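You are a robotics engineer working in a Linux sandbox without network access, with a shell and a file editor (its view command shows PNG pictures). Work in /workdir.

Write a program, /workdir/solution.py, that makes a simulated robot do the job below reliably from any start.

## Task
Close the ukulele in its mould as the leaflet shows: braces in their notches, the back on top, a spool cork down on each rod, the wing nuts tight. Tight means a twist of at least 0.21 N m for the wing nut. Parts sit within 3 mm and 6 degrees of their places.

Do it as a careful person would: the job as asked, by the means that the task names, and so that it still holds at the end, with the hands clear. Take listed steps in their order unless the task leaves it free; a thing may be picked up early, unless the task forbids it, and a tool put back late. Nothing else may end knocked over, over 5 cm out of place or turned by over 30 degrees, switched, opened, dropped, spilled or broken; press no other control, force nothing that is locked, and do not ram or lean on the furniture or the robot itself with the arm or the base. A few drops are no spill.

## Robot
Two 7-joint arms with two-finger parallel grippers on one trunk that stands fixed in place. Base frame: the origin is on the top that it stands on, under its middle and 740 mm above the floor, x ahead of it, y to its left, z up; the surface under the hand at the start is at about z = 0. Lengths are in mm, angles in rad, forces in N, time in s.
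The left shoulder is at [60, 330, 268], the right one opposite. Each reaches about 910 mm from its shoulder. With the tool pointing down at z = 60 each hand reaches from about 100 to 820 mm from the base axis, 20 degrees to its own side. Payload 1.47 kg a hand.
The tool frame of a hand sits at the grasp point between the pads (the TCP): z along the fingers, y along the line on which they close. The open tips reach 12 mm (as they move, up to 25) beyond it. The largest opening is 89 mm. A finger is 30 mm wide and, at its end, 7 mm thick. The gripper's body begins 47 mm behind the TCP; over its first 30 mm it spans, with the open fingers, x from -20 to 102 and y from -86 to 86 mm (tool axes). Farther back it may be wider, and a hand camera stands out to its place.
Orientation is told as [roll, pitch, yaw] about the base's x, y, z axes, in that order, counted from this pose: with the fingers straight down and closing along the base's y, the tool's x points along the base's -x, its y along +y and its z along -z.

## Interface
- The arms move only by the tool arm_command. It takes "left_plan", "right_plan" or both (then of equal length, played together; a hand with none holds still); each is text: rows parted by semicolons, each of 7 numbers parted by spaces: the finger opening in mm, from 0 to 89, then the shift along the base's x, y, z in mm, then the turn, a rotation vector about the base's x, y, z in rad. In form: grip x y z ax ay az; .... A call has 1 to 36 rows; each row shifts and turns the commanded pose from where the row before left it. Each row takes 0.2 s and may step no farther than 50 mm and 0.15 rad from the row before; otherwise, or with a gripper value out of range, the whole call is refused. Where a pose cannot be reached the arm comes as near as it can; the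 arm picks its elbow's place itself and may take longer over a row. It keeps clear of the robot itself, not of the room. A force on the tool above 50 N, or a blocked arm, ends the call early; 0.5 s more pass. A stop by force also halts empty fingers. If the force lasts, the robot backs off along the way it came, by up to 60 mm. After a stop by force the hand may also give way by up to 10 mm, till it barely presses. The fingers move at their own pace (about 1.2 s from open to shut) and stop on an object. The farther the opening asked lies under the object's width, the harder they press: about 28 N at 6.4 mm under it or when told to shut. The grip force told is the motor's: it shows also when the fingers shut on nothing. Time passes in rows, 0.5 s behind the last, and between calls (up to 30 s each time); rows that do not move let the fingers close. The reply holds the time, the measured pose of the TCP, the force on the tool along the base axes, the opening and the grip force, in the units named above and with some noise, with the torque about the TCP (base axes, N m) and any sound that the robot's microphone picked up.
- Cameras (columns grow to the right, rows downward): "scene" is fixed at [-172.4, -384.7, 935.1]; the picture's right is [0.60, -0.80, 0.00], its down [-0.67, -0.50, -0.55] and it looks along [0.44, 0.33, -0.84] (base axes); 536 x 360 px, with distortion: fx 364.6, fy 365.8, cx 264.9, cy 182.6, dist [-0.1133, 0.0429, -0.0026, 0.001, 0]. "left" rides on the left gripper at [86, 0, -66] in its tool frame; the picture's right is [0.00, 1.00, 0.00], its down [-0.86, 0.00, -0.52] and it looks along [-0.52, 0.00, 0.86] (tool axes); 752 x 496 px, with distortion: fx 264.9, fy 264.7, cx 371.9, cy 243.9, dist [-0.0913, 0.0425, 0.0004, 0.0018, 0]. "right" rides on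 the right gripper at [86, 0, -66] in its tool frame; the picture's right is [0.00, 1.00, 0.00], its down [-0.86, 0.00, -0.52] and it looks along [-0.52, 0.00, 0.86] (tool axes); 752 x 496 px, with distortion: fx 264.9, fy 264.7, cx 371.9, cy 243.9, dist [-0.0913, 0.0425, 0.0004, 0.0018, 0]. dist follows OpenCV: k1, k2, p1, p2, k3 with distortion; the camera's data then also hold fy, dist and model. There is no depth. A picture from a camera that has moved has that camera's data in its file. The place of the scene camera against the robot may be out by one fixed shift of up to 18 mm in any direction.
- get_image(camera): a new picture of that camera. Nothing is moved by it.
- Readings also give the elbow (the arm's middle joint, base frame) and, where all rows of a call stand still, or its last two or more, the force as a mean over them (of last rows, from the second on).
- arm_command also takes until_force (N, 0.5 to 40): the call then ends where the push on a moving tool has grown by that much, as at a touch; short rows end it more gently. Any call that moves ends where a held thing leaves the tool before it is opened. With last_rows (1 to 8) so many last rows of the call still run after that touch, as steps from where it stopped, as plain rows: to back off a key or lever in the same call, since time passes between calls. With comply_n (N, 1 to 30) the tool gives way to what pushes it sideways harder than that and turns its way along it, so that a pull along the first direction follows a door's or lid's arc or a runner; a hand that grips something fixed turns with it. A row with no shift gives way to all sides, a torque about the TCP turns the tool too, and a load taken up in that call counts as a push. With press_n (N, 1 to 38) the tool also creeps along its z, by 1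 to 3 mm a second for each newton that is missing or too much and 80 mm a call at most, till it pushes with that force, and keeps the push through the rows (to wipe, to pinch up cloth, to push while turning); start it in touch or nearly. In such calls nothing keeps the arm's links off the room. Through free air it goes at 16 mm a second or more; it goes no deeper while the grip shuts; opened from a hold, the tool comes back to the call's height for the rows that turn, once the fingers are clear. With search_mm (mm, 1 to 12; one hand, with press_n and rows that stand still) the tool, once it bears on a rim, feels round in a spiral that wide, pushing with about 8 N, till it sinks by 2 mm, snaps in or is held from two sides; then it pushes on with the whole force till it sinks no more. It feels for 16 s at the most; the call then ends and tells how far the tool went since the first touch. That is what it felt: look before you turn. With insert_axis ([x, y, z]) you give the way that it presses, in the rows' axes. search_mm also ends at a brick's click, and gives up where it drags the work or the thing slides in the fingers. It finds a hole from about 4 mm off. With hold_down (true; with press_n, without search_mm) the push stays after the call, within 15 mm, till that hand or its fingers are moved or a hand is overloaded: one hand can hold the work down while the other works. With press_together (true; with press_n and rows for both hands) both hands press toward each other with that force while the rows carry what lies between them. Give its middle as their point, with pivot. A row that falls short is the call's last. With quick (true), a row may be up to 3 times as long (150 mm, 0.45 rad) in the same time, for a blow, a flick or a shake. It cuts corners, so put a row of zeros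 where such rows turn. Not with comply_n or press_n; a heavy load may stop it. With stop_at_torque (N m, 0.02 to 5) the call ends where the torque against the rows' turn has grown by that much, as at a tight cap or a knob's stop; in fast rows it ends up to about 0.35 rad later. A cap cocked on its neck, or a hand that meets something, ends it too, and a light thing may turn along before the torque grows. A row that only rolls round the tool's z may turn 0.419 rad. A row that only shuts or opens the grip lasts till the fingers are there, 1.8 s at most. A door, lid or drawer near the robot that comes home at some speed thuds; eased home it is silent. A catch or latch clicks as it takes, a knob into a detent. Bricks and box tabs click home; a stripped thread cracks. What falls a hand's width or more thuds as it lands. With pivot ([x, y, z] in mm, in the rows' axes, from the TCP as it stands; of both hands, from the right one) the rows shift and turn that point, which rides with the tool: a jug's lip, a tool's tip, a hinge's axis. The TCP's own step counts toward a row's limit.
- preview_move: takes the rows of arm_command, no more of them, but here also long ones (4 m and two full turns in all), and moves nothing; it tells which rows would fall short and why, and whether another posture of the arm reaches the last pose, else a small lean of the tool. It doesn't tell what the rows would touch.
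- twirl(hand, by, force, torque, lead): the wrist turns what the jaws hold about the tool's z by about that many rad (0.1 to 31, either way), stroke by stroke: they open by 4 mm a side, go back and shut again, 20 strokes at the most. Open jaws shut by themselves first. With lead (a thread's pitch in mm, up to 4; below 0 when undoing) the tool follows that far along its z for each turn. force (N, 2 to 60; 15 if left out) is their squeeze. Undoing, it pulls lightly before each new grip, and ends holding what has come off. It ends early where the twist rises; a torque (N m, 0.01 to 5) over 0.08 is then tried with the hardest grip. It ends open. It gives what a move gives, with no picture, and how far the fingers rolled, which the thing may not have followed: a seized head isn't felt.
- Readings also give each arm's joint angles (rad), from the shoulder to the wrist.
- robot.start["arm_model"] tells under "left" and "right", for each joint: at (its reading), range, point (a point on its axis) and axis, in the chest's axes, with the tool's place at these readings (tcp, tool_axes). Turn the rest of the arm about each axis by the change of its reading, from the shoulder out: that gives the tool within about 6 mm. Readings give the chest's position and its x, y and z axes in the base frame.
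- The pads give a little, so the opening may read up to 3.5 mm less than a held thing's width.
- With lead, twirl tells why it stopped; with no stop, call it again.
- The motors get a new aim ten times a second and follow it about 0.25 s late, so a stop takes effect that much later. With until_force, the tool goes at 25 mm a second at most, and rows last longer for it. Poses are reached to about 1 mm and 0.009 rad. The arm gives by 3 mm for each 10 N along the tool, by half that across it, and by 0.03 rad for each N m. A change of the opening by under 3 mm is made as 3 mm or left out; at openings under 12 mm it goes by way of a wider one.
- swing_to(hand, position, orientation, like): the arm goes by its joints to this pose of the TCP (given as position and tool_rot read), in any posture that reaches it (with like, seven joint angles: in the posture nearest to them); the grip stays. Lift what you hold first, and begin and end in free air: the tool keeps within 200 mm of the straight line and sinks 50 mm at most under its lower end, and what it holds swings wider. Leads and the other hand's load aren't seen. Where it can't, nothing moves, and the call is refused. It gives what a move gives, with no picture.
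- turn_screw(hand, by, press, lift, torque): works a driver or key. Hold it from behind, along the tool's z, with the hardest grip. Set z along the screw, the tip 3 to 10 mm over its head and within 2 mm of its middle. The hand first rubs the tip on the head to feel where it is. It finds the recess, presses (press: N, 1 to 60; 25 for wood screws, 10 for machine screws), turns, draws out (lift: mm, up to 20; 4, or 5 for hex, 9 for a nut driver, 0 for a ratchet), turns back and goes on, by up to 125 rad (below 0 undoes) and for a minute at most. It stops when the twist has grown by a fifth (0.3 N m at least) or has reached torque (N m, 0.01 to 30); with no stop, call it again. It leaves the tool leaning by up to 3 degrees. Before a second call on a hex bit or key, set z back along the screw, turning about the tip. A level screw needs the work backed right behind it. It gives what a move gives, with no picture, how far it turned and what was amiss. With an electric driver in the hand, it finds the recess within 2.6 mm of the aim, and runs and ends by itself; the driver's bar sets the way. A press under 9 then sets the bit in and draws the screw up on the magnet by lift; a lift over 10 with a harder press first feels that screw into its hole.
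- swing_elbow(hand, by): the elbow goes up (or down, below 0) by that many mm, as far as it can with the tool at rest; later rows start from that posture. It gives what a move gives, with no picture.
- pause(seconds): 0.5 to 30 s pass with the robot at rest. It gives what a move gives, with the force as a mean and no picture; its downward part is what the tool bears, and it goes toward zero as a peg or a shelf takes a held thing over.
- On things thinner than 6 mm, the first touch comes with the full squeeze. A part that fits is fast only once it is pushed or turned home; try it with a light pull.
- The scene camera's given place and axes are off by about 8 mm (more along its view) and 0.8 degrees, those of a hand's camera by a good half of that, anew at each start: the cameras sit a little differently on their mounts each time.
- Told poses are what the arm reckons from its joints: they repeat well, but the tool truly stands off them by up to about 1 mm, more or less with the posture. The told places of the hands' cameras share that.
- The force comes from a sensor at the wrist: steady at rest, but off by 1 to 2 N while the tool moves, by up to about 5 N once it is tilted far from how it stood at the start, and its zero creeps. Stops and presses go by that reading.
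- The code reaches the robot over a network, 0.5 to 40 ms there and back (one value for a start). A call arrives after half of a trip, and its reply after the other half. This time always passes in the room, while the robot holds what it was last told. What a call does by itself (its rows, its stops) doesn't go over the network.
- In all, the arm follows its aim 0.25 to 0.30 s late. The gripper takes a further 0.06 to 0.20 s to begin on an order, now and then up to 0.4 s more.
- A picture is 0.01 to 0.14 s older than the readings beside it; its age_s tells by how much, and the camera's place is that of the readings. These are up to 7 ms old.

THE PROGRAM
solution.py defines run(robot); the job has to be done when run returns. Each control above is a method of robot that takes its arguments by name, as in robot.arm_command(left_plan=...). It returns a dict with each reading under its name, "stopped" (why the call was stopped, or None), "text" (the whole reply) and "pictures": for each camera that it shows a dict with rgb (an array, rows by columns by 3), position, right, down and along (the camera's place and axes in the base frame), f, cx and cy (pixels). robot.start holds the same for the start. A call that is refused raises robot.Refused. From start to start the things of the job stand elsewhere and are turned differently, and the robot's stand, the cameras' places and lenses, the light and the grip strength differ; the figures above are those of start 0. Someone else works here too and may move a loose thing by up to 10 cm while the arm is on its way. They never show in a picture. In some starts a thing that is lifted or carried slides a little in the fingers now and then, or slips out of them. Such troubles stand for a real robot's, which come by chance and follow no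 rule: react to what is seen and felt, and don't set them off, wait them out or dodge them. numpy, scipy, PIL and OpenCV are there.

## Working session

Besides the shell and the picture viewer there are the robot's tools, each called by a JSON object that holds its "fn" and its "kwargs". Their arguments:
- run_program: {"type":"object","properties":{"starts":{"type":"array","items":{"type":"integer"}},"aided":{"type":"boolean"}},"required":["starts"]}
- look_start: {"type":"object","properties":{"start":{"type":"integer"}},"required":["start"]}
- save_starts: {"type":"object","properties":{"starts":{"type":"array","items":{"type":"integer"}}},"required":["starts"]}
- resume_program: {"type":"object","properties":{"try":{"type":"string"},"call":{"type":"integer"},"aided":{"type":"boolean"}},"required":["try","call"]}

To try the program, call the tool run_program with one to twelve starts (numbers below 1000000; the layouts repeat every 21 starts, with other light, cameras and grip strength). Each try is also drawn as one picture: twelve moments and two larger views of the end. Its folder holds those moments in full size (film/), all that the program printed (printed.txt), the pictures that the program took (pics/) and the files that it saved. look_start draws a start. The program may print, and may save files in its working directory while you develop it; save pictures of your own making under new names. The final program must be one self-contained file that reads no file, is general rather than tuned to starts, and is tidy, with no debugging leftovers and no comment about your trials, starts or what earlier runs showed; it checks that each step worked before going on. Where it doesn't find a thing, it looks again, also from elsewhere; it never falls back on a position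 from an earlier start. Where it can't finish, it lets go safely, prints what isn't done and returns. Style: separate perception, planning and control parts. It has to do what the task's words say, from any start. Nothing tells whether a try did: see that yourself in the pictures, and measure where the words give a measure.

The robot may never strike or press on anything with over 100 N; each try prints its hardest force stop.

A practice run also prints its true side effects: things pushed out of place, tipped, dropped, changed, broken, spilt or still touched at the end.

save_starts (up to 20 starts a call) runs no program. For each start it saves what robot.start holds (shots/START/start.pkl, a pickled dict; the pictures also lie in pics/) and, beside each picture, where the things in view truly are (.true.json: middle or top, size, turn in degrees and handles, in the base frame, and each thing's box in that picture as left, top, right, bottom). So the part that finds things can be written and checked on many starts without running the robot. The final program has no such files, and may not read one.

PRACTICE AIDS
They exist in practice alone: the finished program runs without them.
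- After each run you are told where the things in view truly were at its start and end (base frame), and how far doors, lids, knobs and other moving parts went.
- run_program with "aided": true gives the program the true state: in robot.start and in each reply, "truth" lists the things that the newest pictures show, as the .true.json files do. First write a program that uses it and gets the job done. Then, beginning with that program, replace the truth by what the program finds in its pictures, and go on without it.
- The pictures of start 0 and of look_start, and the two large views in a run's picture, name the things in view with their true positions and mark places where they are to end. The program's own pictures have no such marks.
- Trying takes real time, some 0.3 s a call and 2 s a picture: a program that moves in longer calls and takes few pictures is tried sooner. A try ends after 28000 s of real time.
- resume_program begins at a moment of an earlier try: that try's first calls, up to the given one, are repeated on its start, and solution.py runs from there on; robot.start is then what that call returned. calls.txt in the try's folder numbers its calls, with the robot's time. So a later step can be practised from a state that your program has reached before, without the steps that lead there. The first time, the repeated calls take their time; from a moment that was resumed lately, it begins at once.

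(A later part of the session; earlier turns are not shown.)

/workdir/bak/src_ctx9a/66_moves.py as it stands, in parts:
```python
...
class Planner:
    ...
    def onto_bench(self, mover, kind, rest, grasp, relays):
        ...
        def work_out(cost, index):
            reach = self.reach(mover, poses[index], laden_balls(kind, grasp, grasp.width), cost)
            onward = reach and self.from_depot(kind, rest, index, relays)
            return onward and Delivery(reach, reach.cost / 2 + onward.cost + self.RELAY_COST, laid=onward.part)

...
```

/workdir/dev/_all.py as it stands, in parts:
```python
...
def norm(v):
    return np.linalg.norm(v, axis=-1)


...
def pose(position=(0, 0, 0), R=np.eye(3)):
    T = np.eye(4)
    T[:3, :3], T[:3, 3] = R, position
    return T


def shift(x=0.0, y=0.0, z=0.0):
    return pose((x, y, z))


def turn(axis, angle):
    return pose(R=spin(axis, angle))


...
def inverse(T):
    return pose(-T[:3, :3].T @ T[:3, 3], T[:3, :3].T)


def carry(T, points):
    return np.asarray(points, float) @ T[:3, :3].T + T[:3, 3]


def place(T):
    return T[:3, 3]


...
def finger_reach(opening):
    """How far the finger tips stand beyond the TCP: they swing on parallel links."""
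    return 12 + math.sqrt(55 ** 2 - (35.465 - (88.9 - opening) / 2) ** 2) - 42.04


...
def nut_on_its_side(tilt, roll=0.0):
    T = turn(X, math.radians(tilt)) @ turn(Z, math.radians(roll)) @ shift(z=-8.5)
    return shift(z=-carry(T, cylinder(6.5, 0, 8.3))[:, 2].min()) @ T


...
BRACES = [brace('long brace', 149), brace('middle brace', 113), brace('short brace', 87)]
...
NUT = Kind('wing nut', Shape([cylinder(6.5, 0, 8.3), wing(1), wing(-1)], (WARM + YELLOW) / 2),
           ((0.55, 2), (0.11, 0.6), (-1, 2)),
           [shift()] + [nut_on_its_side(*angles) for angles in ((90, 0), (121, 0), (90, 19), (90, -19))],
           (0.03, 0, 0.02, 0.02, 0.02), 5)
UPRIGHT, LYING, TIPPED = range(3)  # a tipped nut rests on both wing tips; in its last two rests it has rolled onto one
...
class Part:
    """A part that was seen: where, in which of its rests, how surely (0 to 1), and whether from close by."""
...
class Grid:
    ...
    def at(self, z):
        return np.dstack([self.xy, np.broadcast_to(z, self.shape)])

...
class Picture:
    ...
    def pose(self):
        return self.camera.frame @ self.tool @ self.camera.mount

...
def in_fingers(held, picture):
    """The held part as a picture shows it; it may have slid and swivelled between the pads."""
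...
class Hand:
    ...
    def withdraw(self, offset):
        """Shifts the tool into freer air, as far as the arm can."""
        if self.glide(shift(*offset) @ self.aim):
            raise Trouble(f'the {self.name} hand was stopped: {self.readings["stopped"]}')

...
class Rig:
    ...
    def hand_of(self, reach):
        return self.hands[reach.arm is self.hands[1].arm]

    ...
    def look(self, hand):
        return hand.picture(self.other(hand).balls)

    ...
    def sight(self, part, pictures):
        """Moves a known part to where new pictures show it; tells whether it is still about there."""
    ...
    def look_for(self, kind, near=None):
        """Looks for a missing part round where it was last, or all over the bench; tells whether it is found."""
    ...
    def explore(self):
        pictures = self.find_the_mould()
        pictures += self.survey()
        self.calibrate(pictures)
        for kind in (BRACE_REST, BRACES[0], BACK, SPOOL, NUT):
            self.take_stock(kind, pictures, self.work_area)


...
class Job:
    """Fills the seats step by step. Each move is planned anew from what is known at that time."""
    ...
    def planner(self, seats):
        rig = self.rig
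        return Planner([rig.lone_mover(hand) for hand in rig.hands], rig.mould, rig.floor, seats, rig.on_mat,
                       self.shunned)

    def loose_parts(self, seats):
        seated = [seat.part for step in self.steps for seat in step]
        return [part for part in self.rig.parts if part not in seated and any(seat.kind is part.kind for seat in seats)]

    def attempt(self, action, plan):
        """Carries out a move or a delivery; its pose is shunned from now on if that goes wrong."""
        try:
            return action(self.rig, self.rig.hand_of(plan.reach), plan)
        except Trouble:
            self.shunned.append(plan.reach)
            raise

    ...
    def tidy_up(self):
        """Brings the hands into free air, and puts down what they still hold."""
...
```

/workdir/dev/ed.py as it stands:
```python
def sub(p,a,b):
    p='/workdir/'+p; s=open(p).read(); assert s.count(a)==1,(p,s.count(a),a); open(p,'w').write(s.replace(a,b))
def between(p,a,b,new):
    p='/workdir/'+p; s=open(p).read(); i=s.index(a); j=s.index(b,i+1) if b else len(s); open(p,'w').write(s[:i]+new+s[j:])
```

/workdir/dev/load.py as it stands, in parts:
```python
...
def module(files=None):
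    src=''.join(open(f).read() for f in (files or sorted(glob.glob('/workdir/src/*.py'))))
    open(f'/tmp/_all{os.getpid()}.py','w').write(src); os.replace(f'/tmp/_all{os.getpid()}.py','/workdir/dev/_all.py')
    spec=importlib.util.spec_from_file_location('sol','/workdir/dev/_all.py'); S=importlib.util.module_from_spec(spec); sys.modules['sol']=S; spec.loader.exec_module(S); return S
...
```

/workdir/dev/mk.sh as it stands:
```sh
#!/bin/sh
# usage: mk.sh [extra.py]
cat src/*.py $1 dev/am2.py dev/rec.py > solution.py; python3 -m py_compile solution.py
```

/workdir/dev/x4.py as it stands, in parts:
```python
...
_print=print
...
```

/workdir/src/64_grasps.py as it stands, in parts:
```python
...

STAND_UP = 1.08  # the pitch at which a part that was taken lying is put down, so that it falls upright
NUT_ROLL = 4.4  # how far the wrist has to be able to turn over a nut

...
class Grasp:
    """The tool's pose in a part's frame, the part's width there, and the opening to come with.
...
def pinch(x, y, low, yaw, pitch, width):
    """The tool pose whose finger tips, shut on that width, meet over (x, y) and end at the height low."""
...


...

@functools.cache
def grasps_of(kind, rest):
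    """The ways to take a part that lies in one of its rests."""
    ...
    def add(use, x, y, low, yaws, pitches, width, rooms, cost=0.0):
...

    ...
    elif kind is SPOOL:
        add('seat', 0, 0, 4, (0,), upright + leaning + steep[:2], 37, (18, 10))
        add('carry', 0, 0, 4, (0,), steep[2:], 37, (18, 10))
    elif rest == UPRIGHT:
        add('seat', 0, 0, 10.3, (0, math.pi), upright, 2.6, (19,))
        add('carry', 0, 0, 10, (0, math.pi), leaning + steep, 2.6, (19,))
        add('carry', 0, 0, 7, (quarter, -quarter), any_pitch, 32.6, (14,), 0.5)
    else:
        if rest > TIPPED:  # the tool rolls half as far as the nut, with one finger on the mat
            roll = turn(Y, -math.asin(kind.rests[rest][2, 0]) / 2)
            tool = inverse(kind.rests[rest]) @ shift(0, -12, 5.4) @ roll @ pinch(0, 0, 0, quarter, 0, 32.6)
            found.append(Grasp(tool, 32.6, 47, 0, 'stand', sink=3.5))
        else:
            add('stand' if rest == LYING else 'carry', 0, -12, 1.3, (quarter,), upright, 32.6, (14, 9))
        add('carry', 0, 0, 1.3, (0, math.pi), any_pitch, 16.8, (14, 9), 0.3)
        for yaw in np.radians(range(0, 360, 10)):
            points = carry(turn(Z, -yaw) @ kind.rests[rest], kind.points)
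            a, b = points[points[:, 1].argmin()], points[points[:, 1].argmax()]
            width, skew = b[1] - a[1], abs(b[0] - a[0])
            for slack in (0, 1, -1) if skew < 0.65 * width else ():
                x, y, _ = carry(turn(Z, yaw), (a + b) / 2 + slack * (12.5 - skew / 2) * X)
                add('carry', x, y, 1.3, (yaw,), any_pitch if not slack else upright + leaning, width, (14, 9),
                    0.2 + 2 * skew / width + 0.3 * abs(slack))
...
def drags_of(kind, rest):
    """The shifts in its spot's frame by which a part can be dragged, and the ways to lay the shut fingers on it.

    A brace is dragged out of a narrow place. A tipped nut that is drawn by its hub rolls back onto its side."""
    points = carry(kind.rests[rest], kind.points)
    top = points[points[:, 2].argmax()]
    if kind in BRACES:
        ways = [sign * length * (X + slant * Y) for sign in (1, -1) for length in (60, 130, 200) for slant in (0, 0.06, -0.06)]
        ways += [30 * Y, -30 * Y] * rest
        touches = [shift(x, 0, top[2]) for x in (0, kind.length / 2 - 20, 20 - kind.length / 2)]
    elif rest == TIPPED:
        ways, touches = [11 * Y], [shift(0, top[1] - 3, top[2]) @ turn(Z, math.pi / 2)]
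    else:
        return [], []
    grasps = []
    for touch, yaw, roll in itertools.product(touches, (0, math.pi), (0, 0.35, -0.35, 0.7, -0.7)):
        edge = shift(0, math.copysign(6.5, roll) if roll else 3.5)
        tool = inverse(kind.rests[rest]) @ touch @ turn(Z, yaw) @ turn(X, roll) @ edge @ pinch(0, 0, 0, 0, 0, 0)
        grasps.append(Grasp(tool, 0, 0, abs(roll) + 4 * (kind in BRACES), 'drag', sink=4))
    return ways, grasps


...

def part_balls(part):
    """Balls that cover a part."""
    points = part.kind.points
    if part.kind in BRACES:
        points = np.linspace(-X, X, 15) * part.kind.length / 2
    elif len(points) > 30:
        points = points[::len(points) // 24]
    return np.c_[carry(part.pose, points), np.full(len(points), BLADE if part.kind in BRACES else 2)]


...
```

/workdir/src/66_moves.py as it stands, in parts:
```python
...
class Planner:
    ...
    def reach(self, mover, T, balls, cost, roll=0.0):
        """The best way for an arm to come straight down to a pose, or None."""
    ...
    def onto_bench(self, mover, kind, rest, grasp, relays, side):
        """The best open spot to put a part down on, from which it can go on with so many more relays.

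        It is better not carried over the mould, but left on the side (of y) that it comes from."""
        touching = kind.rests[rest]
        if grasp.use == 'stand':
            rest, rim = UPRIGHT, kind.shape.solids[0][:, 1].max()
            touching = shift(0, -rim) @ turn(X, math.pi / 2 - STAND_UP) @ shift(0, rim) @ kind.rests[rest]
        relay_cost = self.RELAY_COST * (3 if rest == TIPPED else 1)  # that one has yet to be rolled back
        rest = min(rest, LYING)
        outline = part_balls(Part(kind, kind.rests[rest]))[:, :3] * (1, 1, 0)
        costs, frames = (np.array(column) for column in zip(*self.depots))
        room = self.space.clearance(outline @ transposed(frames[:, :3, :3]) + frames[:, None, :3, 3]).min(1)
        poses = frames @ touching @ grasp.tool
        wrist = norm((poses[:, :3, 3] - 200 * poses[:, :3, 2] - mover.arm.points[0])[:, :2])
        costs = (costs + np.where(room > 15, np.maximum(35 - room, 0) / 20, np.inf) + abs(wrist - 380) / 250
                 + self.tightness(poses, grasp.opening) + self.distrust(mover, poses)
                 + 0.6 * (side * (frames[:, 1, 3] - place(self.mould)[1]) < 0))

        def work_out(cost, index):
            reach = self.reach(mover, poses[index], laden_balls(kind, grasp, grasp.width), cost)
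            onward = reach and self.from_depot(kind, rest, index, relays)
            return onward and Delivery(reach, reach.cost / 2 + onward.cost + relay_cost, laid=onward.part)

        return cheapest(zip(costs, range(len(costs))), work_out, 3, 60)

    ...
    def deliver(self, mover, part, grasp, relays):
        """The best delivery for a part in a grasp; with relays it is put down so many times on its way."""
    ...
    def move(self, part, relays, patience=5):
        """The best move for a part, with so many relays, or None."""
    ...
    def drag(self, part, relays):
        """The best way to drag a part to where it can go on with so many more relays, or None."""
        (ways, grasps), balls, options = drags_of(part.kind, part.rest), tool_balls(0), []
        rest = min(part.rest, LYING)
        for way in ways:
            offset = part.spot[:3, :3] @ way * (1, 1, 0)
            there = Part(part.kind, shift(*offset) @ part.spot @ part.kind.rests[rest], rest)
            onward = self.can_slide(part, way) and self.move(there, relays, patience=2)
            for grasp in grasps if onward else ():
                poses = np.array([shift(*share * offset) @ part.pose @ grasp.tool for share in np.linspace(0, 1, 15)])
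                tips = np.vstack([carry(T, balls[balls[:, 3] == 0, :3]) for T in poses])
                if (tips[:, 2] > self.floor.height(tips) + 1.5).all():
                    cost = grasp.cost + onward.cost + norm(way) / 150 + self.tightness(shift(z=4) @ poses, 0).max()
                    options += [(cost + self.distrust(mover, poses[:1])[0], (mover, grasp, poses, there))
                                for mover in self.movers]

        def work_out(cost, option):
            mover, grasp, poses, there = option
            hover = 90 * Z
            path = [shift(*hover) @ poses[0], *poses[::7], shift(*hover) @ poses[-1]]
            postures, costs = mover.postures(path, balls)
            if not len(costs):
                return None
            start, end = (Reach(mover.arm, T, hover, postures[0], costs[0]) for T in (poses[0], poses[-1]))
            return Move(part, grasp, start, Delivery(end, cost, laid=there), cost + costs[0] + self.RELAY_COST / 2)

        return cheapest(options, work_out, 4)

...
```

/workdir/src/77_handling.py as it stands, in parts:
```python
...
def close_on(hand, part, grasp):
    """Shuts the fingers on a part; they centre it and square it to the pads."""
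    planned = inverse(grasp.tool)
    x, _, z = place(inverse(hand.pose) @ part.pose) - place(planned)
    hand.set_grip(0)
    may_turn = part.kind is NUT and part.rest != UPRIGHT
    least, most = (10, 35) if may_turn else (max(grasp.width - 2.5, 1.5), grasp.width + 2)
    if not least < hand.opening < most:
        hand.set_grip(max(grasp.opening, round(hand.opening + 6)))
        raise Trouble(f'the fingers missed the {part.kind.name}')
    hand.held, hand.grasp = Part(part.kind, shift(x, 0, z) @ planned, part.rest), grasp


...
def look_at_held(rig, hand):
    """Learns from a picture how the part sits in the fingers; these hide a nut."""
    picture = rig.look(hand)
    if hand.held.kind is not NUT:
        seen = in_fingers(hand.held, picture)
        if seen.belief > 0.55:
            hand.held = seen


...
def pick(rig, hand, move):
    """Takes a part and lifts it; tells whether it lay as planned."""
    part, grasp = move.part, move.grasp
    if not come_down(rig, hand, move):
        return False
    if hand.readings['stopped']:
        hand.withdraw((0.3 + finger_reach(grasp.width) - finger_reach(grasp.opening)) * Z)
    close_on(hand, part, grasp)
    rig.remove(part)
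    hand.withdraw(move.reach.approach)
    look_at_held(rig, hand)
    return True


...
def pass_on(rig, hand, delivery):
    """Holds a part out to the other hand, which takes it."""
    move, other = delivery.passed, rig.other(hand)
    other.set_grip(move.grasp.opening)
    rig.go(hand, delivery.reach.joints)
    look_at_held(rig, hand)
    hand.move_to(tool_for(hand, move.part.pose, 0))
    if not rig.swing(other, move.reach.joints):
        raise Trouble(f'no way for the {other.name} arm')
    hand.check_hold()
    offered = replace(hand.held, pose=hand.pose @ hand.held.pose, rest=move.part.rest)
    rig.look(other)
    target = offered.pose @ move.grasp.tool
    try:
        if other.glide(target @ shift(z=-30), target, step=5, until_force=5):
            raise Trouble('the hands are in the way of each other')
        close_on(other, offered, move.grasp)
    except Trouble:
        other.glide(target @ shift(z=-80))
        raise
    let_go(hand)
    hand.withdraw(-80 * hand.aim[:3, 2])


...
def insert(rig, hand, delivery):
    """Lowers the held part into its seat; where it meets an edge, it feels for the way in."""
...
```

```bash
cd /workdir && export OMP_NUM_THREADS=1 OPENBLAS_NUM_THREADS=1 && cat > /tmp/e.py <<'EOF'
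import sys; sys.path.insert(0,'/workdir/dev')
from ed import *
sub('src/64_grasps.py','''STAND_UP = 1.08  # the pitch at which a part that was taken lying is put down, so that it falls upright
''','''FALLS_UPRIGHT, FALLS_TIPPED = 28, 108  # tilts at which a nut is let go; laid level, it would roll about
''')
between('src/64_grasps.py',"        if rest > TIPPED:  # the tool rolls half","        add('carry', 0, 0, 1.3, (0, math.pi), any_pitch, 16.8",'''        found += standing_grasps(rest)
''')
sub('src/64_grasps.py','''@functools.cache
def grasps_of(kind, rest):''','''def standing_grasps(rest):
    """The ways to take a nut by its wing tips so that the tool can tip it upright.

    The tool leans toward the wings, whose edges then lie in the low corners of the pads; the camera may be
    on either side. At a rolled nut the tool rolls half as far. Fingers that have to get very low feel for the mat."""
    lying, quarter = NUT.rests[rest], math.pi / 2
    if rest > TIPPED:
        tool = shift(0, -12, 5.4) @ turn(Y, -math.asin(lying[2, 0]) / 2) @ pinch(0, 0, 0, quarter, 0, 32.6)
        return [Grasp(inverse(lying) @ tool, 32.6, 47, 0, 'stand', sink=3.5)]
    edges, found = carry(lying, 12.3 * Z)[1], []
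    for pitch, (rank, opening) in itertools.product(PITCHES[rest], enumerate((47, 42))):
        tool = pinch(0, edges + (AHEAD * abs(pitch) if pitch else -8), 1.3 * (rest == LYING), quarter * (-1 if pitch > 0 else 1), pitch, 32.6)
        found.append(Grasp(inverse(lying) @ tool, 32.6, opening, abs(pitch) + 0.3 * rank, 'stand', 3.5 * (rest == TIPPED)))
    return found


PITCHES = {LYING: (0, -0.25, -0.5, 0.45, 0.7, 0.95), TIPPED: (1.08, 0.95, -0.66)}
AHEAD = 3.6


@functools.cache
def grasps_of(kind, rest):''')
between('src/64_grasps.py','''    """The shifts in its spot's frame''',"    grasps = []\n    for touch",'''    """The shifts in its spot's frame by which a brace can be dragged out of a narrow place, and the ways to lay
    the shut fingers on it."""
    if kind not in BRACES:
        return [], []
    top = carry(kind.rests[rest], kind.points)[:, 2].max()
    ways = [sign * length * (X + slant * Y) for sign in (1, -1) for length in (60, 130, 200) for slant in (0, 0.06, -0.06)]
    ways += [30 * Y, -30 * Y] * rest
    touches = [shift(x, 0, top) for x in (0, kind.length / 2 - 20, 20 - kind.length / 2)]
''')
sub('src/64_grasps.py',"abs(roll) + 4 * (kind in BRACES), 'drag'","4 + abs(roll), 'drag'")
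sub('src/64_grasps.py','''def part_balls(part):''','''def landing(kind, rest, grasp):
    """The pose over a spot in which a held part is let go, and the rest into which it falls from there."""
    if kind is not NUT or rest == UPRIGHT:
        return kind.rests[rest], rest
    if grasp.use == 'stand':
        return shift(0, -6.5) @ turn(X, math.radians(FALLS_UPRIGHT)) @ shift(0, 6.5), UPRIGHT
    return nut_on_its_side(FALLS_TIPPED), TIPPED


def part_balls(part):''')
between('src/66_moves.py',"        touching = kind.rests[rest]\n","        outline = part_balls(",'''        touching, rest = landing(kind, rest, grasp)
''')
sub('src/66_moves.py',"onward.cost + relay_cost","onward.cost + self.RELAY_COST")
sub('src/66_moves.py',"        rest = min(part.rest, LYING)\n","")
sub('src/66_moves.py',"there = Part(part.kind, shift(*offset) @ part.spot @ part.kind.rests[rest], rest)","there = Part(part.kind, shift(*offset) @ part.pose, part.rest)")
sub('src/77_handling.py','''    may_turn = part.kind is NUT and part.rest != UPRIGHT
    least, most = (10, 35) if may_turn else (max(grasp.width - 2.5, 1.5), grasp.width + 2)
''','''    least, most = max(grasp.width - 2.5, 1.5), grasp.width + 2
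    if part.kind is NUT and part.rest != UPRIGHT:  # it may turn as the fingers shut
        least, most = 10 if grasp.use == 'stand' else 1.5, 36
''')
sub('src/77_handling.py',"hand.withdraw((0.3 + finger_reach(grasp.width) - finger_reach(grasp.opening)) * Z)","hand.withdraw((0.3 + (finger_reach(grasp.opening) - finger_reach(grasp.width)) * hand.pose[2, 2]) * Z)")
sub('src/77_handling.py',"    rig.look(other)\n","")
sub('src/77_handling.py','''    picture = rig.look(hand)
    if hand.held.kind is not NUT:
        seen = in_fingers(hand.held, picture)
''','''    if hand.held.kind is not NUT:
        seen = in_fingers(hand.held, rig.look(hand))
''')
EOF
python3 /tmp/e.py
cat > dev/x6.py <<'EOF'
# experiment: standing nuts up
_landing=landing; _sg=standing_grasps; _go=grasps_of.__wrapped__
_V={}
def landing(kind,rest,grasp):
    if kind is NUT and rest==UPRIGHT: return nut_on_its_side(75),TIPPED
    return _landing(kind,rest,grasp)
@functools.cache
def grasps_of(kind,rest):
    g=_go(kind,rest)
    if kind is NUT and rest==UPRIGHT and _V.get('knock'): g=[x for x in g if x.width>30]
    if kind is NUT and rest==LYING and _V.get('carry'): g=[x for x in g if x.use=='carry']
    return g
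def run(robot):
    global PITCHES,AHEAD
    job=Job(robot); rig=job.rig; rig.explore(); seats=job.steps[3]; t0=rig.hands[0].readings['time']; n=int(abs(rig.mould[0,3])*7)%12
    def truth(at):
        for l in robot.log[::-1]:
            if l[0]=='get_image': break
        th=l[2].get('truth') or []; th=th['things'] if isinstance(th,dict) else th
        t=min((t for t in th if 'nut' in t['name']),key=lambda t:norm(np.array(t['centre'][:2])-at[:2]),default=None)
        return t and ('U' if t['tilt']<20 else 'T' if t['tilt']>110 else 'L' if t['foot_top_z'][1]<16 else 'R')+'@%d'%norm(np.array(t['centre'][:2])-at[:2])
    TV=[(1.08,3.6),(0.95,3.6),(-0.66,3.6),(1.08,2.2),(1.08,5.0),(1.08,3.6)]; LV=[-0.25,0.45,-0.5,0.7,0.95,'carry']
    cnt=dict(T=n,L=n); fails=0; dead=[]; last=None
    while rig.hands[0].readings['time']<t0+520 and fails<12:
        try:
            job.tidy_up()
            while rig.lost: rig.look_for(*rig.lost.pop())
            nuts=[p for p in job.loose_parts(seats) if not any(norm(place(p.pose)-d)<10 for d in dead)]
            if not nuts: break
            part=min(nuts,key=lambda p:(0 if p.rest>=TIPPED else 1 if p.rest else 2)); m=None
            _V.clear(); PITCHES={LYING:(0,),TIPPED:(1.08,0.95)}; AHEAD=3.6; label='ULTRR'[part.rest]
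            for k in range(3):
                if part.rest==TIPPED: p,AHEAD=TV[(cnt['T']+k)%6]; PITCHES[TIPPED]=(p,); label='T%.2f/%.1f'%(p,AHEAD)
                if part.rest==LYING:
                    p=LV[(cnt['L']+k)%6]; label='L%s'%p
                    if p=='carry': break
                    PITCHES[LYING]=(p,)
                if part.rest==UPRIGHT: break
                grasps_of.cache_clear(); m=job.planner(seats).move(part,1)
                if m or part.rest>TIPPED: break
            if not m:
                PITCHES={LYING:(0,),TIPPED:(1.08,0.95)}; _V.update(knock=1,carry=1); grasps_of.cache_clear(); m=job.planner(seats).move(part,2); label='ULTRR'[part.rest]+'carry'
            if not m: dead.append(place(part.pose)); continue
            hand=rig.hand_of(m.reach)
            if job.attempt(pick,m):
                cnt[label[0]]=cnt.get(label[0],0)+1; o=hand.opening; was=truth(place(m.part.pose)); job.deliver(m.delivery); pic=rig.look(hand); at=place(m.delivery.laid.pose)
                if label[1:]=='carry': label+=' p%d w%d'%(np.degrees(np.arcsin(m.reach.pose[2,0])),m.grasp.width)
                _print(label,was and was[0],'o%.0f'%o,'->',truth(at))
                laid=rig.parts[-1]; rig.sight(laid,[pic]); job.shunned.clear()
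        except Trouble as e:
            fails+=1; cnt[label[0]]=cnt.get(label[0],0)+1; _print(label,'!!',e,[round(h.readings[h.name+'_opening']) for h in rig.hands])
EOF
sh dev/mk.sh dev/x4.py && python3 dev/dry.py 24 2>&1 | tail -5; time python3 dev/p1.py 20 32 33 34 2>&1 | tail -20
```

```text
calls 467 pics 64 42 s
30072
32 moves 20 relays 1 swings 78 time 26
33 moves 24 relays 5 swings 75 time 33
34 moves 21 relays 2 swings 73 time 23
real	1m22.776s
user	1m20.211s
sys	0m1.873s
```

```bash
cd /workdir && sh dev/mk.sh "dev/x4.py dev/x6.py"
```

```text
(no output)
```

{"fn": "run_program", "kwargs": {"starts": [42,45,46,47,48,49,51,52], "aided": true}}

```text
start 42: the program ran to its end; ended at 306 s after 133 calls; force stops 0; side effects: none; picture: runs/020_start42/film.png
truly, at the start (base frame, mm): middle brace middle [67.0, -102.0, 7.0], turned 156.0 degrees; short brace middle [80.0, 180.0, 7.0], turned -18.0 degrees; long brace middle [105.0, 88.0, 9.0], turned 94.0 degrees; ukulele back middle [325.0, 328.0, 13.0], turned 176.0 degrees; clamp spool middle [330.0, -85.0, 9.0], turned -157.0 degrees; clamp spool middle [-17.0, -84.0, 9.0], turned -76.0 degrees; clamp spool middle [551.0, -240.0, 9.0], turned 87.0 degrees; clamp spool middle [248.0, -218.0, 9.0], turned -149.0 degrees; clamp spool middle [393.0, -136.0, 9.0], turned -100.0 degrees; wing nut middle [256.0, -139.0, 7.0], turned 50.0 degrees; wing nut middle [199.0, -119.0, 7.0], turned -173.0 degrees; wing nut middle [54.0, -220.0, 7.0], turned 164.0 degrees; wing nut middle [590.0, -121.0, 7.0], turned -38.0 degrees; wing nut middle [373.0, -206.0, 7.0], turned 66.0 degrees; rectifier valve middle [368.0, -289.0, 57.0], turned -90.0 degrees; power valve middle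 [283.0, -289.0, 49.0], turned -90.0 degrees
truly, at the end (base frame, mm): middle brace middle [67.0, -102.0, 7.0], turned 156.0 degrees; short brace middle [80.0, 180.0, 7.0], turned -18.0 degrees; long brace middle [105.0, 88.0, 9.0], turned 94.0 degrees; ukulele back middle [325.0, 328.0, 13.0], turned 176.0 degrees; clamp spool middle [330.0, -85.0, 9.0], turned -157.0 degrees; clamp spool middle [-17.0, -84.0, 9.0], turned -76.0 degrees; clamp spool middle [551.0, -240.0, 9.0], turned 87.0 degrees; clamp spool middle [248.0, -218.0, 9.0], turned -149.0 degrees; clamp spool middle [393.0, -136.0, 9.0], turned -100.0 degrees; wing nut middle [488.0, -169.0, 9.0], turned 150.0 degrees; wing nut middle [317.0, -170.0, 9.0], turned -90.0 degrees; wing nut middle [238.0, -129.0, 9.0], turned -90.0 degrees; wing nut middle [468.0, -250.0, 9.0], turned 1.0 degrees; wing nut middle [373.0, -206.0, 7.0], turned 66.0 degrees; power valve middle [283.0, -289.0, 49.0], turned -90.0 degrees; rectifier valve middle [368.0, -289.0, 57.0], turned -90.0 degrees
L-0.25 L o33 -> U@0
L0.45 L o33 -> U@0
L-0.5 L o33 -> U@0
L0.7 L o33 -> U@0
real s 1753 cpu 364

start 45: the program ran to its end; ended at 174 s after 78 calls; force stops 0; side effects: none; picture: runs/020_start45/film.png
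truly, at the start (base frame, mm): middle brace middle [109.0, 124.0, 7.0], turned 125.0 degrees; short brace middle [151.0, 206.0, 9.0], turned -104.0 degrees; long brace middle [115.0, -115.0, 9.0], turned 99.0 degrees; ukulele back middle [360.0, 320.0, 13.0], turned 176.0 degrees; clamp spool middle [528.0, -336.0, 9.0], turned -87.0 degrees; clamp spool middle [288.0, -193.0, 9.0], turned -7.0 degrees; clamp spool middle [424.0, -142.0, 9.0], turned -178.0 degrees; clamp spool middle [187.0, -260.0, 9.0], turned -52.0 degrees; clamp spool middle [605.0, -262.0, 9.0], turned -107.0 degrees; wing nut middle [476.0, -162.0, 7.0], turned -110.0 degrees; wing nut middle [271.0, -128.0, 7.0], turned 158.0 degrees; wing nut middle [347.0, -229.0, 7.0], turned -103.0 degrees; wing nut middle [507.0, -210.0, 7.0], turned -166.0 degrees; wing nut middle [459.0, -271.0, 7.0], turned -69.0 degrees; rectifier valve middle [418.0, -339.0, 57.0], turned -90.0 degrees; power valve middle [333.0, -339.0, 49.0], turned -90.0 degrees
truly, at the end (base frame, mm): middle brace middle [109.0, 124.0, 7.0], turned 125.0 degrees; short brace middle [151.0, 206.0, 9.0], turned -104.0 degrees; long brace middle [115.0, -115.0, 9.0], turned 99.0 degrees; ukulele back middle [360.0, 320.0, 13.0], turned 176.0 degrees; clamp spool middle [528.0, -336.0, 9.0], turned -87.0 degrees; clamp spool middle [288.0, -193.0, 9.0], turned -7.0 degrees; clamp spool middle [424.0, -142.0, 9.0], turned -178.0 degrees; clamp spool middle [187.0, -260.0, 9.0], turned -52.0 degrees; clamp spool middle [605.0, -262.0, 9.0], turned -107.0 degrees; wing nut middle [476.0, -162.0, 7.0], turned -110.0 degrees; wing nut middle [271.0, -128.0, 7.0], turned 158.0 degrees; wing nut middle [128.0, -31.0, 9.0], turned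 -150.0 degrees; wing nut middle [507.0, -210.0, 7.0], turned -166.0 degrees; wing nut middle [459.0, -271.0, 7.0], turned -69.0 degrees; brace rest middle [195.0, 64.0, 4.0], turned -90.0 degrees; power valve middle [248.0, -339.0, 49.0], turned -90.0 degrees
L0.7 L o33 -> U@1
real s 2637 cpu 716

start 46: the program ran to its end; ended at 214 s after 83 calls; force stops 0; side effects: none; picture: runs/020_start46/film.png
truly, at the start (base frame, mm): middle brace middle [78.0, 85.0, 7.0], turned 161.0 degrees; short brace middle [311.0, -119.0, 7.0], turned -20.0 degrees; long brace middle [198.0, 25.0, 11.0], turned 0.0 degrees; ukulele back middle [352.0, 425.0, 13.0], turned -179.0 degrees; clamp spool middle [371.0, -67.0, 9.0], turned 26.0 degrees; clamp spool middle [145.0, 233.0, 9.0], turned 105.0 degrees; clamp spool middle [584.0, -138.0, 9.0], turned -149.0 degrees; clamp spool middle [449.0, -51.0, 9.0], turned -160.0 degrees; clamp spool middle [390.0, -161.0, 9.0], turned 101.0 degrees; wing nut middle [195.0, -149.0, 7.0], turned -42.0 degrees; wing nut middle [275.0, -33.0, 7.0], turned 123.0 degrees; wing nut middle [118.0, -237.0, 7.0], turned -60.0 degrees; wing nut middle [447.0, -136.0, 7.0], turned 99.0 degrees; wing nut middle [506.0, -112.0, 7.0], turned 153.0 degrees; rectifier valve middle [418.0, -239.0, 57.0], turned -90.0 degrees; power valve middle [333.0, -239.0, 49.0], turned -90.0 degrees
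truly, at the end (base frame, mm): middle brace middle [78.0, 85.0, 7.0], turned 161.0 degrees; short brace middle [311.0, -119.0, 7.0], turned -20.0 degrees; long brace middle [198.0, 25.0, 11.0], turned 0.0 degrees; ukulele back middle [352.0, 425.0, 13.0], turned -179.0 degrees; clamp spool middle [371.0, -67.0, 9.0], turned 26.0 degrees; clamp spool middle [145.0, 233.0, 9.0], turned 105.0 degrees; clamp spool middle [584.0, -138.0, 9.0], turned -149.0 degrees; clamp spool middle [449.0, -51.0, 9.0], turned -160.0 degrees; clamp spool middle [390.0, -161.0, 9.0], turned 101.0 degrees; wing nut middle [195.0, -149.0, 7.0], turned -42.0 degrees; wing nut middle [275.0, -33.0, 7.0], turned 123.0 degrees; wing nut middle [118.0, -237.0, 7.0], turned -60.0 degrees; wing nut middle [97.0, -80.0, 9.0], turned -89.0 degrees; power valve middle [248.0, -239.0, 49.0], turned -90.0 degrees; small valve middle [248.0, -293.0, 43.0], turned -90.0 degrees; power valve middle [333.0, -239.0, 49.0], turned -90.0 degrees
L-0.25 L o33 -> U@1
L0.45 !! something is in the way at the wing nut [47, 47]
real s 2788 cpu 790

start 47: the simulator could not run this start; take another

start 48: the simulator could not run this start; take another

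start 49: the simulator could not run this start; take another

start 51: the program ran to its end; ended at 267 s after 130 calls; force stops 0; side effects: none; picture: runs/020_start51/film.png
truly, at the start (base frame, mm): middle brace middle [126.0, 130.0, 7.0], turned 16.0 degrees; short brace middle [66.0, 154.0, 7.0], turned 12.0 degrees; long brace middle [53.0, -199.0, 7.0], turned 160.0 degrees; ukulele back middle [355.0, 332.0, 13.0], turned 179.0 degrees; clamp spool middle [88.0, -58.0, 9.0], turned 133.0 degrees; clamp spool middle [508.0, -331.0, 9.0], turned 119.0 degrees; clamp spool middle [366.0, -246.0, 9.0], turned 1.0 degrees; clamp spool middle [658.0, -232.0, 9.0], turned 156.0 degrees; clamp spool middle [549.0, -217.0, 9.0], turned -175.0 degrees; wing nut middle [221.0, -275.0, 7.0], turned -109.0 degrees; wing nut middle [226.0, -211.0, 7.0], turned -177.0 degrees; wing nut middle [267.0, -128.0, 7.0], turned 42.0 degrees; wing nut middle [132.0, -162.0, 7.0], turned 97.0 degrees; wing nut middle [467.0, -172.0, 7.0], turned -19.0 degrees; rectifier valve middle [418.0, -339.0, 57.0], turned -90.0 degrees; power valve middle [333.0, -339.0, 49.0], turned -90.0 degrees
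truly, at the end (base frame, mm): middle brace middle [126.0, 130.0, 7.0], turned 16.0 degrees; short brace middle [66.0, 154.0, 7.0], turned 12.0 degrees; long brace middle [53.0, -199.0, 7.0], turned 160.0 degrees; ukulele back middle [355.0, 332.0, 13.0], turned 179.0 degrees; clamp spool middle [88.0, -58.0, 9.0], turned 133.0 degrees; clamp spool middle [508.0, -331.0, 9.0], turned 119.0 degrees; clamp spool middle [366.0, -246.0, 9.0], turned 1.0 degrees; clamp spool middle [658.0, -232.0, 9.0], turned 156.0 degrees; clamp spool middle [549.0, -217.0, 9.0], turned -175.0 degrees; wing nut middle [221.0, -275.0, 7.0], turned -109.0 degrees; wing nut middle [458.0, -239.0, 9.0], turned -1.0 degrees; wing nut middle [267.0, -128.0, 7.0], turned 42.0 degrees; wing nut middle [127.0, 20.0, 9.0], turned -31.0 degrees; wing nut middle [458.0, -170.0, 9.0], turned 91.0 degrees; rectifier valve middle [418.0, -339.0, 57.0], turned -90.0 degrees; power valve middle [333.0, -339.0, 49.0], turned -90.0 degrees
L0.7 L o33 -> U@1
L0.95 !! no way for the right arm [33, 89]
L0.95 !! no way for the right arm [33, 89]
L0.45 !! no way for the right arm [33, 89]
real s 1752 cpu 371

start 52: the program ran to its end; ended at 165 s after 75 calls; force stops 0; side effects: none; picture: runs/020_start52/film.png
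truly, at the start (base frame, mm): middle brace middle [103.0, 186.0, 7.0], turned 138.0 degrees; short brace middle [182.0, 395.0, 7.0], turned -26.0 degrees; long brace middle [121.0, 53.0, 7.0], turned -154.0 degrees; ukulele back middle [375.0, 421.0, 13.0], turned 175.0 degrees; clamp spool middle [54.0, -159.0, 9.0], turned -42.0 degrees; clamp spool middle [65.0, -88.0, 9.0], turned 59.0 degrees; clamp spool middle [341.0, -115.0, 9.0], turned 157.0 degrees; clamp spool middle [427.0, -69.0, 9.0], turned -43.0 degrees; clamp spool middle [679.0, -132.0, 9.0], turned 132.0 degrees; wing nut middle [276.0, -108.0, 7.0], turned 43.0 degrees; wing nut middle [271.0, -62.0, 7.0], turned 1.0 degrees; wing nut middle [167.0, -147.0, 7.0], turned 46.0 degrees; wing nut middle [420.0, -146.0, 7.0], turned 167.0 degrees; wing nut middle [339.0, -33.0, 7.0], turned 130.0 degrees; rectifier valve middle [418.0, -239.0, 57.0], turned -90.0 degrees; power valve middle [333.0, -239.0, 49.0], turned -90.0 degrees
truly, at the end (base frame, mm): middle brace middle [103.0, 186.0, 7.0], turned 138.0 degrees; short brace middle [182.0, 395.0, 7.0], turned -26.0 degrees; long brace middle [121.0, 53.0, 7.0], turned -154.0 degrees; ukulele back middle [375.0, 421.0, 13.0], turned 175.0 degrees; clamp spool middle [54.0, -159.0, 9.0], turned -42.0 degrees; clamp spool middle [65.0, -88.0, 9.0], turned 59.0 degrees; clamp spool middle [341.0, -115.0, 9.0], turned 157.0 degrees; clamp spool middle [427.0, -69.0, 9.0], turned -43.0 degrees; clamp spool middle [679.0, -132.0, 9.0], turned 132.0 degrees; wing nut middle [276.0, -108.0, 7.0], turned 43.0 degrees; wing nut middle [271.0, -62.0, 7.0], turned 1.0 degrees; wing nut middle [167.0, -147.0, 7.0], turned 46.0 degrees; wing nut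 middle [548.0, -179.0, 9.0], turned 59.0 degrees; wing nut middle [339.0, -33.0, 7.0], turned 130.0 degrees; rectifier valve middle [418.0, -239.0, 57.0], turned -90.0 degrees; small valve middle [418.0, -293.0, 43.0], turned -90.0 degrees
L0.95 L o33 -> U@1
real s 2770 cpu 802
```

```bash
cd /workdir && export OMP_NUM_THREADS=1 OPENBLAS_NUM_THREADS=1; ls runs | grep 020; cat runs/020_start47/printed.txt | head; free -m; cat /sys/fs/cgroup/memory.events /sys/fs/cgroup/memory.max /sys/fs/cgroup/memory.peak 2>/dev/null; python3 dev/lg.py 020_start46 180 214 | cut -c1-200; python3 dev/lg.py 020_start51 170 240 | cut -c1-220
```

```text
020_start42
020_start45
020_start46
020_start47
020_start48
020_start49
020_start51
020_start52
real s 2810 cpu 828
               total        used        free      shared  buff/cache   available
Mem:            3984         337        3614          13         265        3647
Swap:              0           0           0
194.8 l arm 1 g47 d[0. 0. 0.] a0.00  -> [389.  520.2 397.7] y-2.62 o46.6 F[0.6 0.2 0. ] Tz0.01 
198.7 r swi  -> [ 285.9 -200.2  398.2] y-2.62 o46.6 F[-0.1  0.5  0.5] Tz0.00 
201.7 l swi  -> [394.2 228.9 246.8] y-3.02 o46.6 F[ 0.7 -0.2  0.5] Tz0.03 
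204.3 l swi  -> [135.7  -1.5  75.8] y-2.56 o46.6 F[ 1.1 -0.4 -0.2] Tz0.11 
205.4 l swi  -> [ 193.2 -149.4  119.3] y-2.28 o46.6 F[ 1.   0.  -0.9] Tz0.05 
   look come_down 79
206.4 l arm 2 g47 d[  0.   -0.  -48.7] a0.00  -> [ 193.5 -149.8   71.2] y-2.28 o46.6 F[ 0.9  0.2 -0.4] Tz0.04 
   look come_down 81
211.3 l arm 9 g47 d[  0.3  -1.4 -42. ] a-0.01 until=4 -> [ 193.4 -150.4   57.6] y-2.29 o46.6 F[ 1.3  0.1 -0.4] Tz0.07 
213.6 l arm 5 g47 d[ 0.  0. 45.] a0.00 until=15 -> [ 193.6 -151.   101.8] y-2.29 o46.6 F[ 1.2  0.1 -0.6] Tz0.06 
198.2 r swi  -> [ 267.8 -236.5   99. ] y-0.88 o47.1 F[ 0.6  0.6 -0.3] Tz0.01 
199.7 r swi  -> [ 145.6 -161.7  117.1] y0.16 o47.1 F[ 0.   1.  -0.4] Tz0.10 
   look come_down 78
200.7 r arm 2 g47 d[  0.2   0.8 -47.7] a0.00  -> [ 146.  -161.2   69.2] y0.15 o47.1 F[ 0.1  0.9 -0.3] Tz0.08 
   look come_down 80
205.4 r arm 9 g47 d[ -0.5  -0.2 -41.7] a-0.04 until=4 -> [ 144.9 -161.    27.8] y0.11 o47.1 F[ 0.1  1.  -0.1] Tz0.09 
206.8 r arm 1 g0 d[0. 0. 0.] a0.00  -> [ 144.9 -161.    27.8] y0.11 o32.9 F[ 0.2  1.  -0.1] Tz0.09 
208.3 r arm 4 g0 d[ 0.  0. 90.] a0.00  -> [ 144.7 -161.4  117.7] y0.11 o32.9 F[ 0.   0.7 -0.8] Tz0.06 
84 swing_to REFUSED it found no way there; nothing moved
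85 swing_to REFUSED it found no way there; nothing moved
86 swing_to REFUSED it found no way there; nothing moved
87 swing_to REFUSED it found no way there; nothing moved
88 swing_to REFUSED it found no way there; nothing moved
89 swing_to REFUSED it found no way there; nothing moved
210.4 r pau  -> [ 144.8 -161.1  118.2] y0.11 o32.9 F[ 0.2  0.9 -0.6] Tz0.08 
91 swing_to REFUSED it found no way there; nothing moved
92 swing_to REFUSED it found no way there; nothing moved
93 swing_to REFUSED it found no way there; nothing moved
94 swing_to REFUSED it found no way there; nothing moved
95 swing_to REFUSED it found no way there; nothing moved
96 swing_to REFUSED it found no way there; nothing moved
213.7 r pau  -> [ 144.8 -161.1  118.2] y0.11 o32.9 F[ 0.2  0.9 -0.6] Tz0.08 
216.8 r swi  -> [ 140.7 -122.7   69.4] y-0.94 o32.9 F[ 0.1  0.7 -0.4] Tz0.04 
99 swing_to REFUSED it found no way there; nothing moved
218.8 r swi  -> [147.8 -69.8  99.3] y-1.30 o32.9 F[ 0.   0.4 -0.5] Tz0.00 
220.4 r swi  -> [131.9  26.4 122.7] y-2.09 o32.9 F[ 0.4 -0.2 -0.1] Tz-0.02 
221.4 r arm 2 g0 d[  0.2   0.8 -59.7] a0.00  -> [131.7  27.5  63.5] y-2.10 o32.9 F[0.6 0.1 0.4] Tz-0.02 
225.1 r arm 16 g0 d[  0.   0. -36.] a0.00 until=2.5 -> [131.2  27.   31.9] y-2.10 o32.9 F[0.3 0.2 0.5] Tz-0.01  the force on the tool changed by as much as was asked; the 
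226.2 r arm 1 g47 d[0. 0. 0.] a0.00  -> [131.2  27.   31.9] y-2.10 o46.8 F[0.5 0.  0.1] Tz-0.01 
227.7 r arm 4 g47 d[ 0.  0. 90.] a0.00  -> [132.   26.8 121.8] y-2.10 o46.8 F[ 0.9  0.2 -0.3] Tz-0.02 
228 snap-1 wing nut1 [ 468 -164] r c7.1 stand
230.6 r swi  -> [398.  -33.4 188.2] y-2.14 o46.8 F[ 0.7 -0.2  0.8] Tz0.03 
232.3 r swi  -> [ 465.  -175.6  120. ] y-1.89 o46.8 F[ 0.5 -0.3  0.9] Tz0.04 
   look come_down 108
233.3 r arm 2 g47 d[  0.2   0.7 -47.7] a0.00  -> [ 465.2 -174.5   71.8] y-1.89 o46.8 F[ 0.5 -0.5  1.1] Tz0.04 
   look come_down 110
237.3 r arm 9 g47 d[  0.9   0.2 -42.1] a-0.01 until=4 -> [ 465.6 -173.5   30.2] y-1.90 o46.8 F[ 0.6 -0.4  0.9] Tz0.05 
238.7 r arm 1 g0 d[0. 0. 0.] a0.00  -> [ 466.  -174.2   30.2] y-1.90 o32.9 F[ 0.5 -0.1  0.9] Tz0.03 
```

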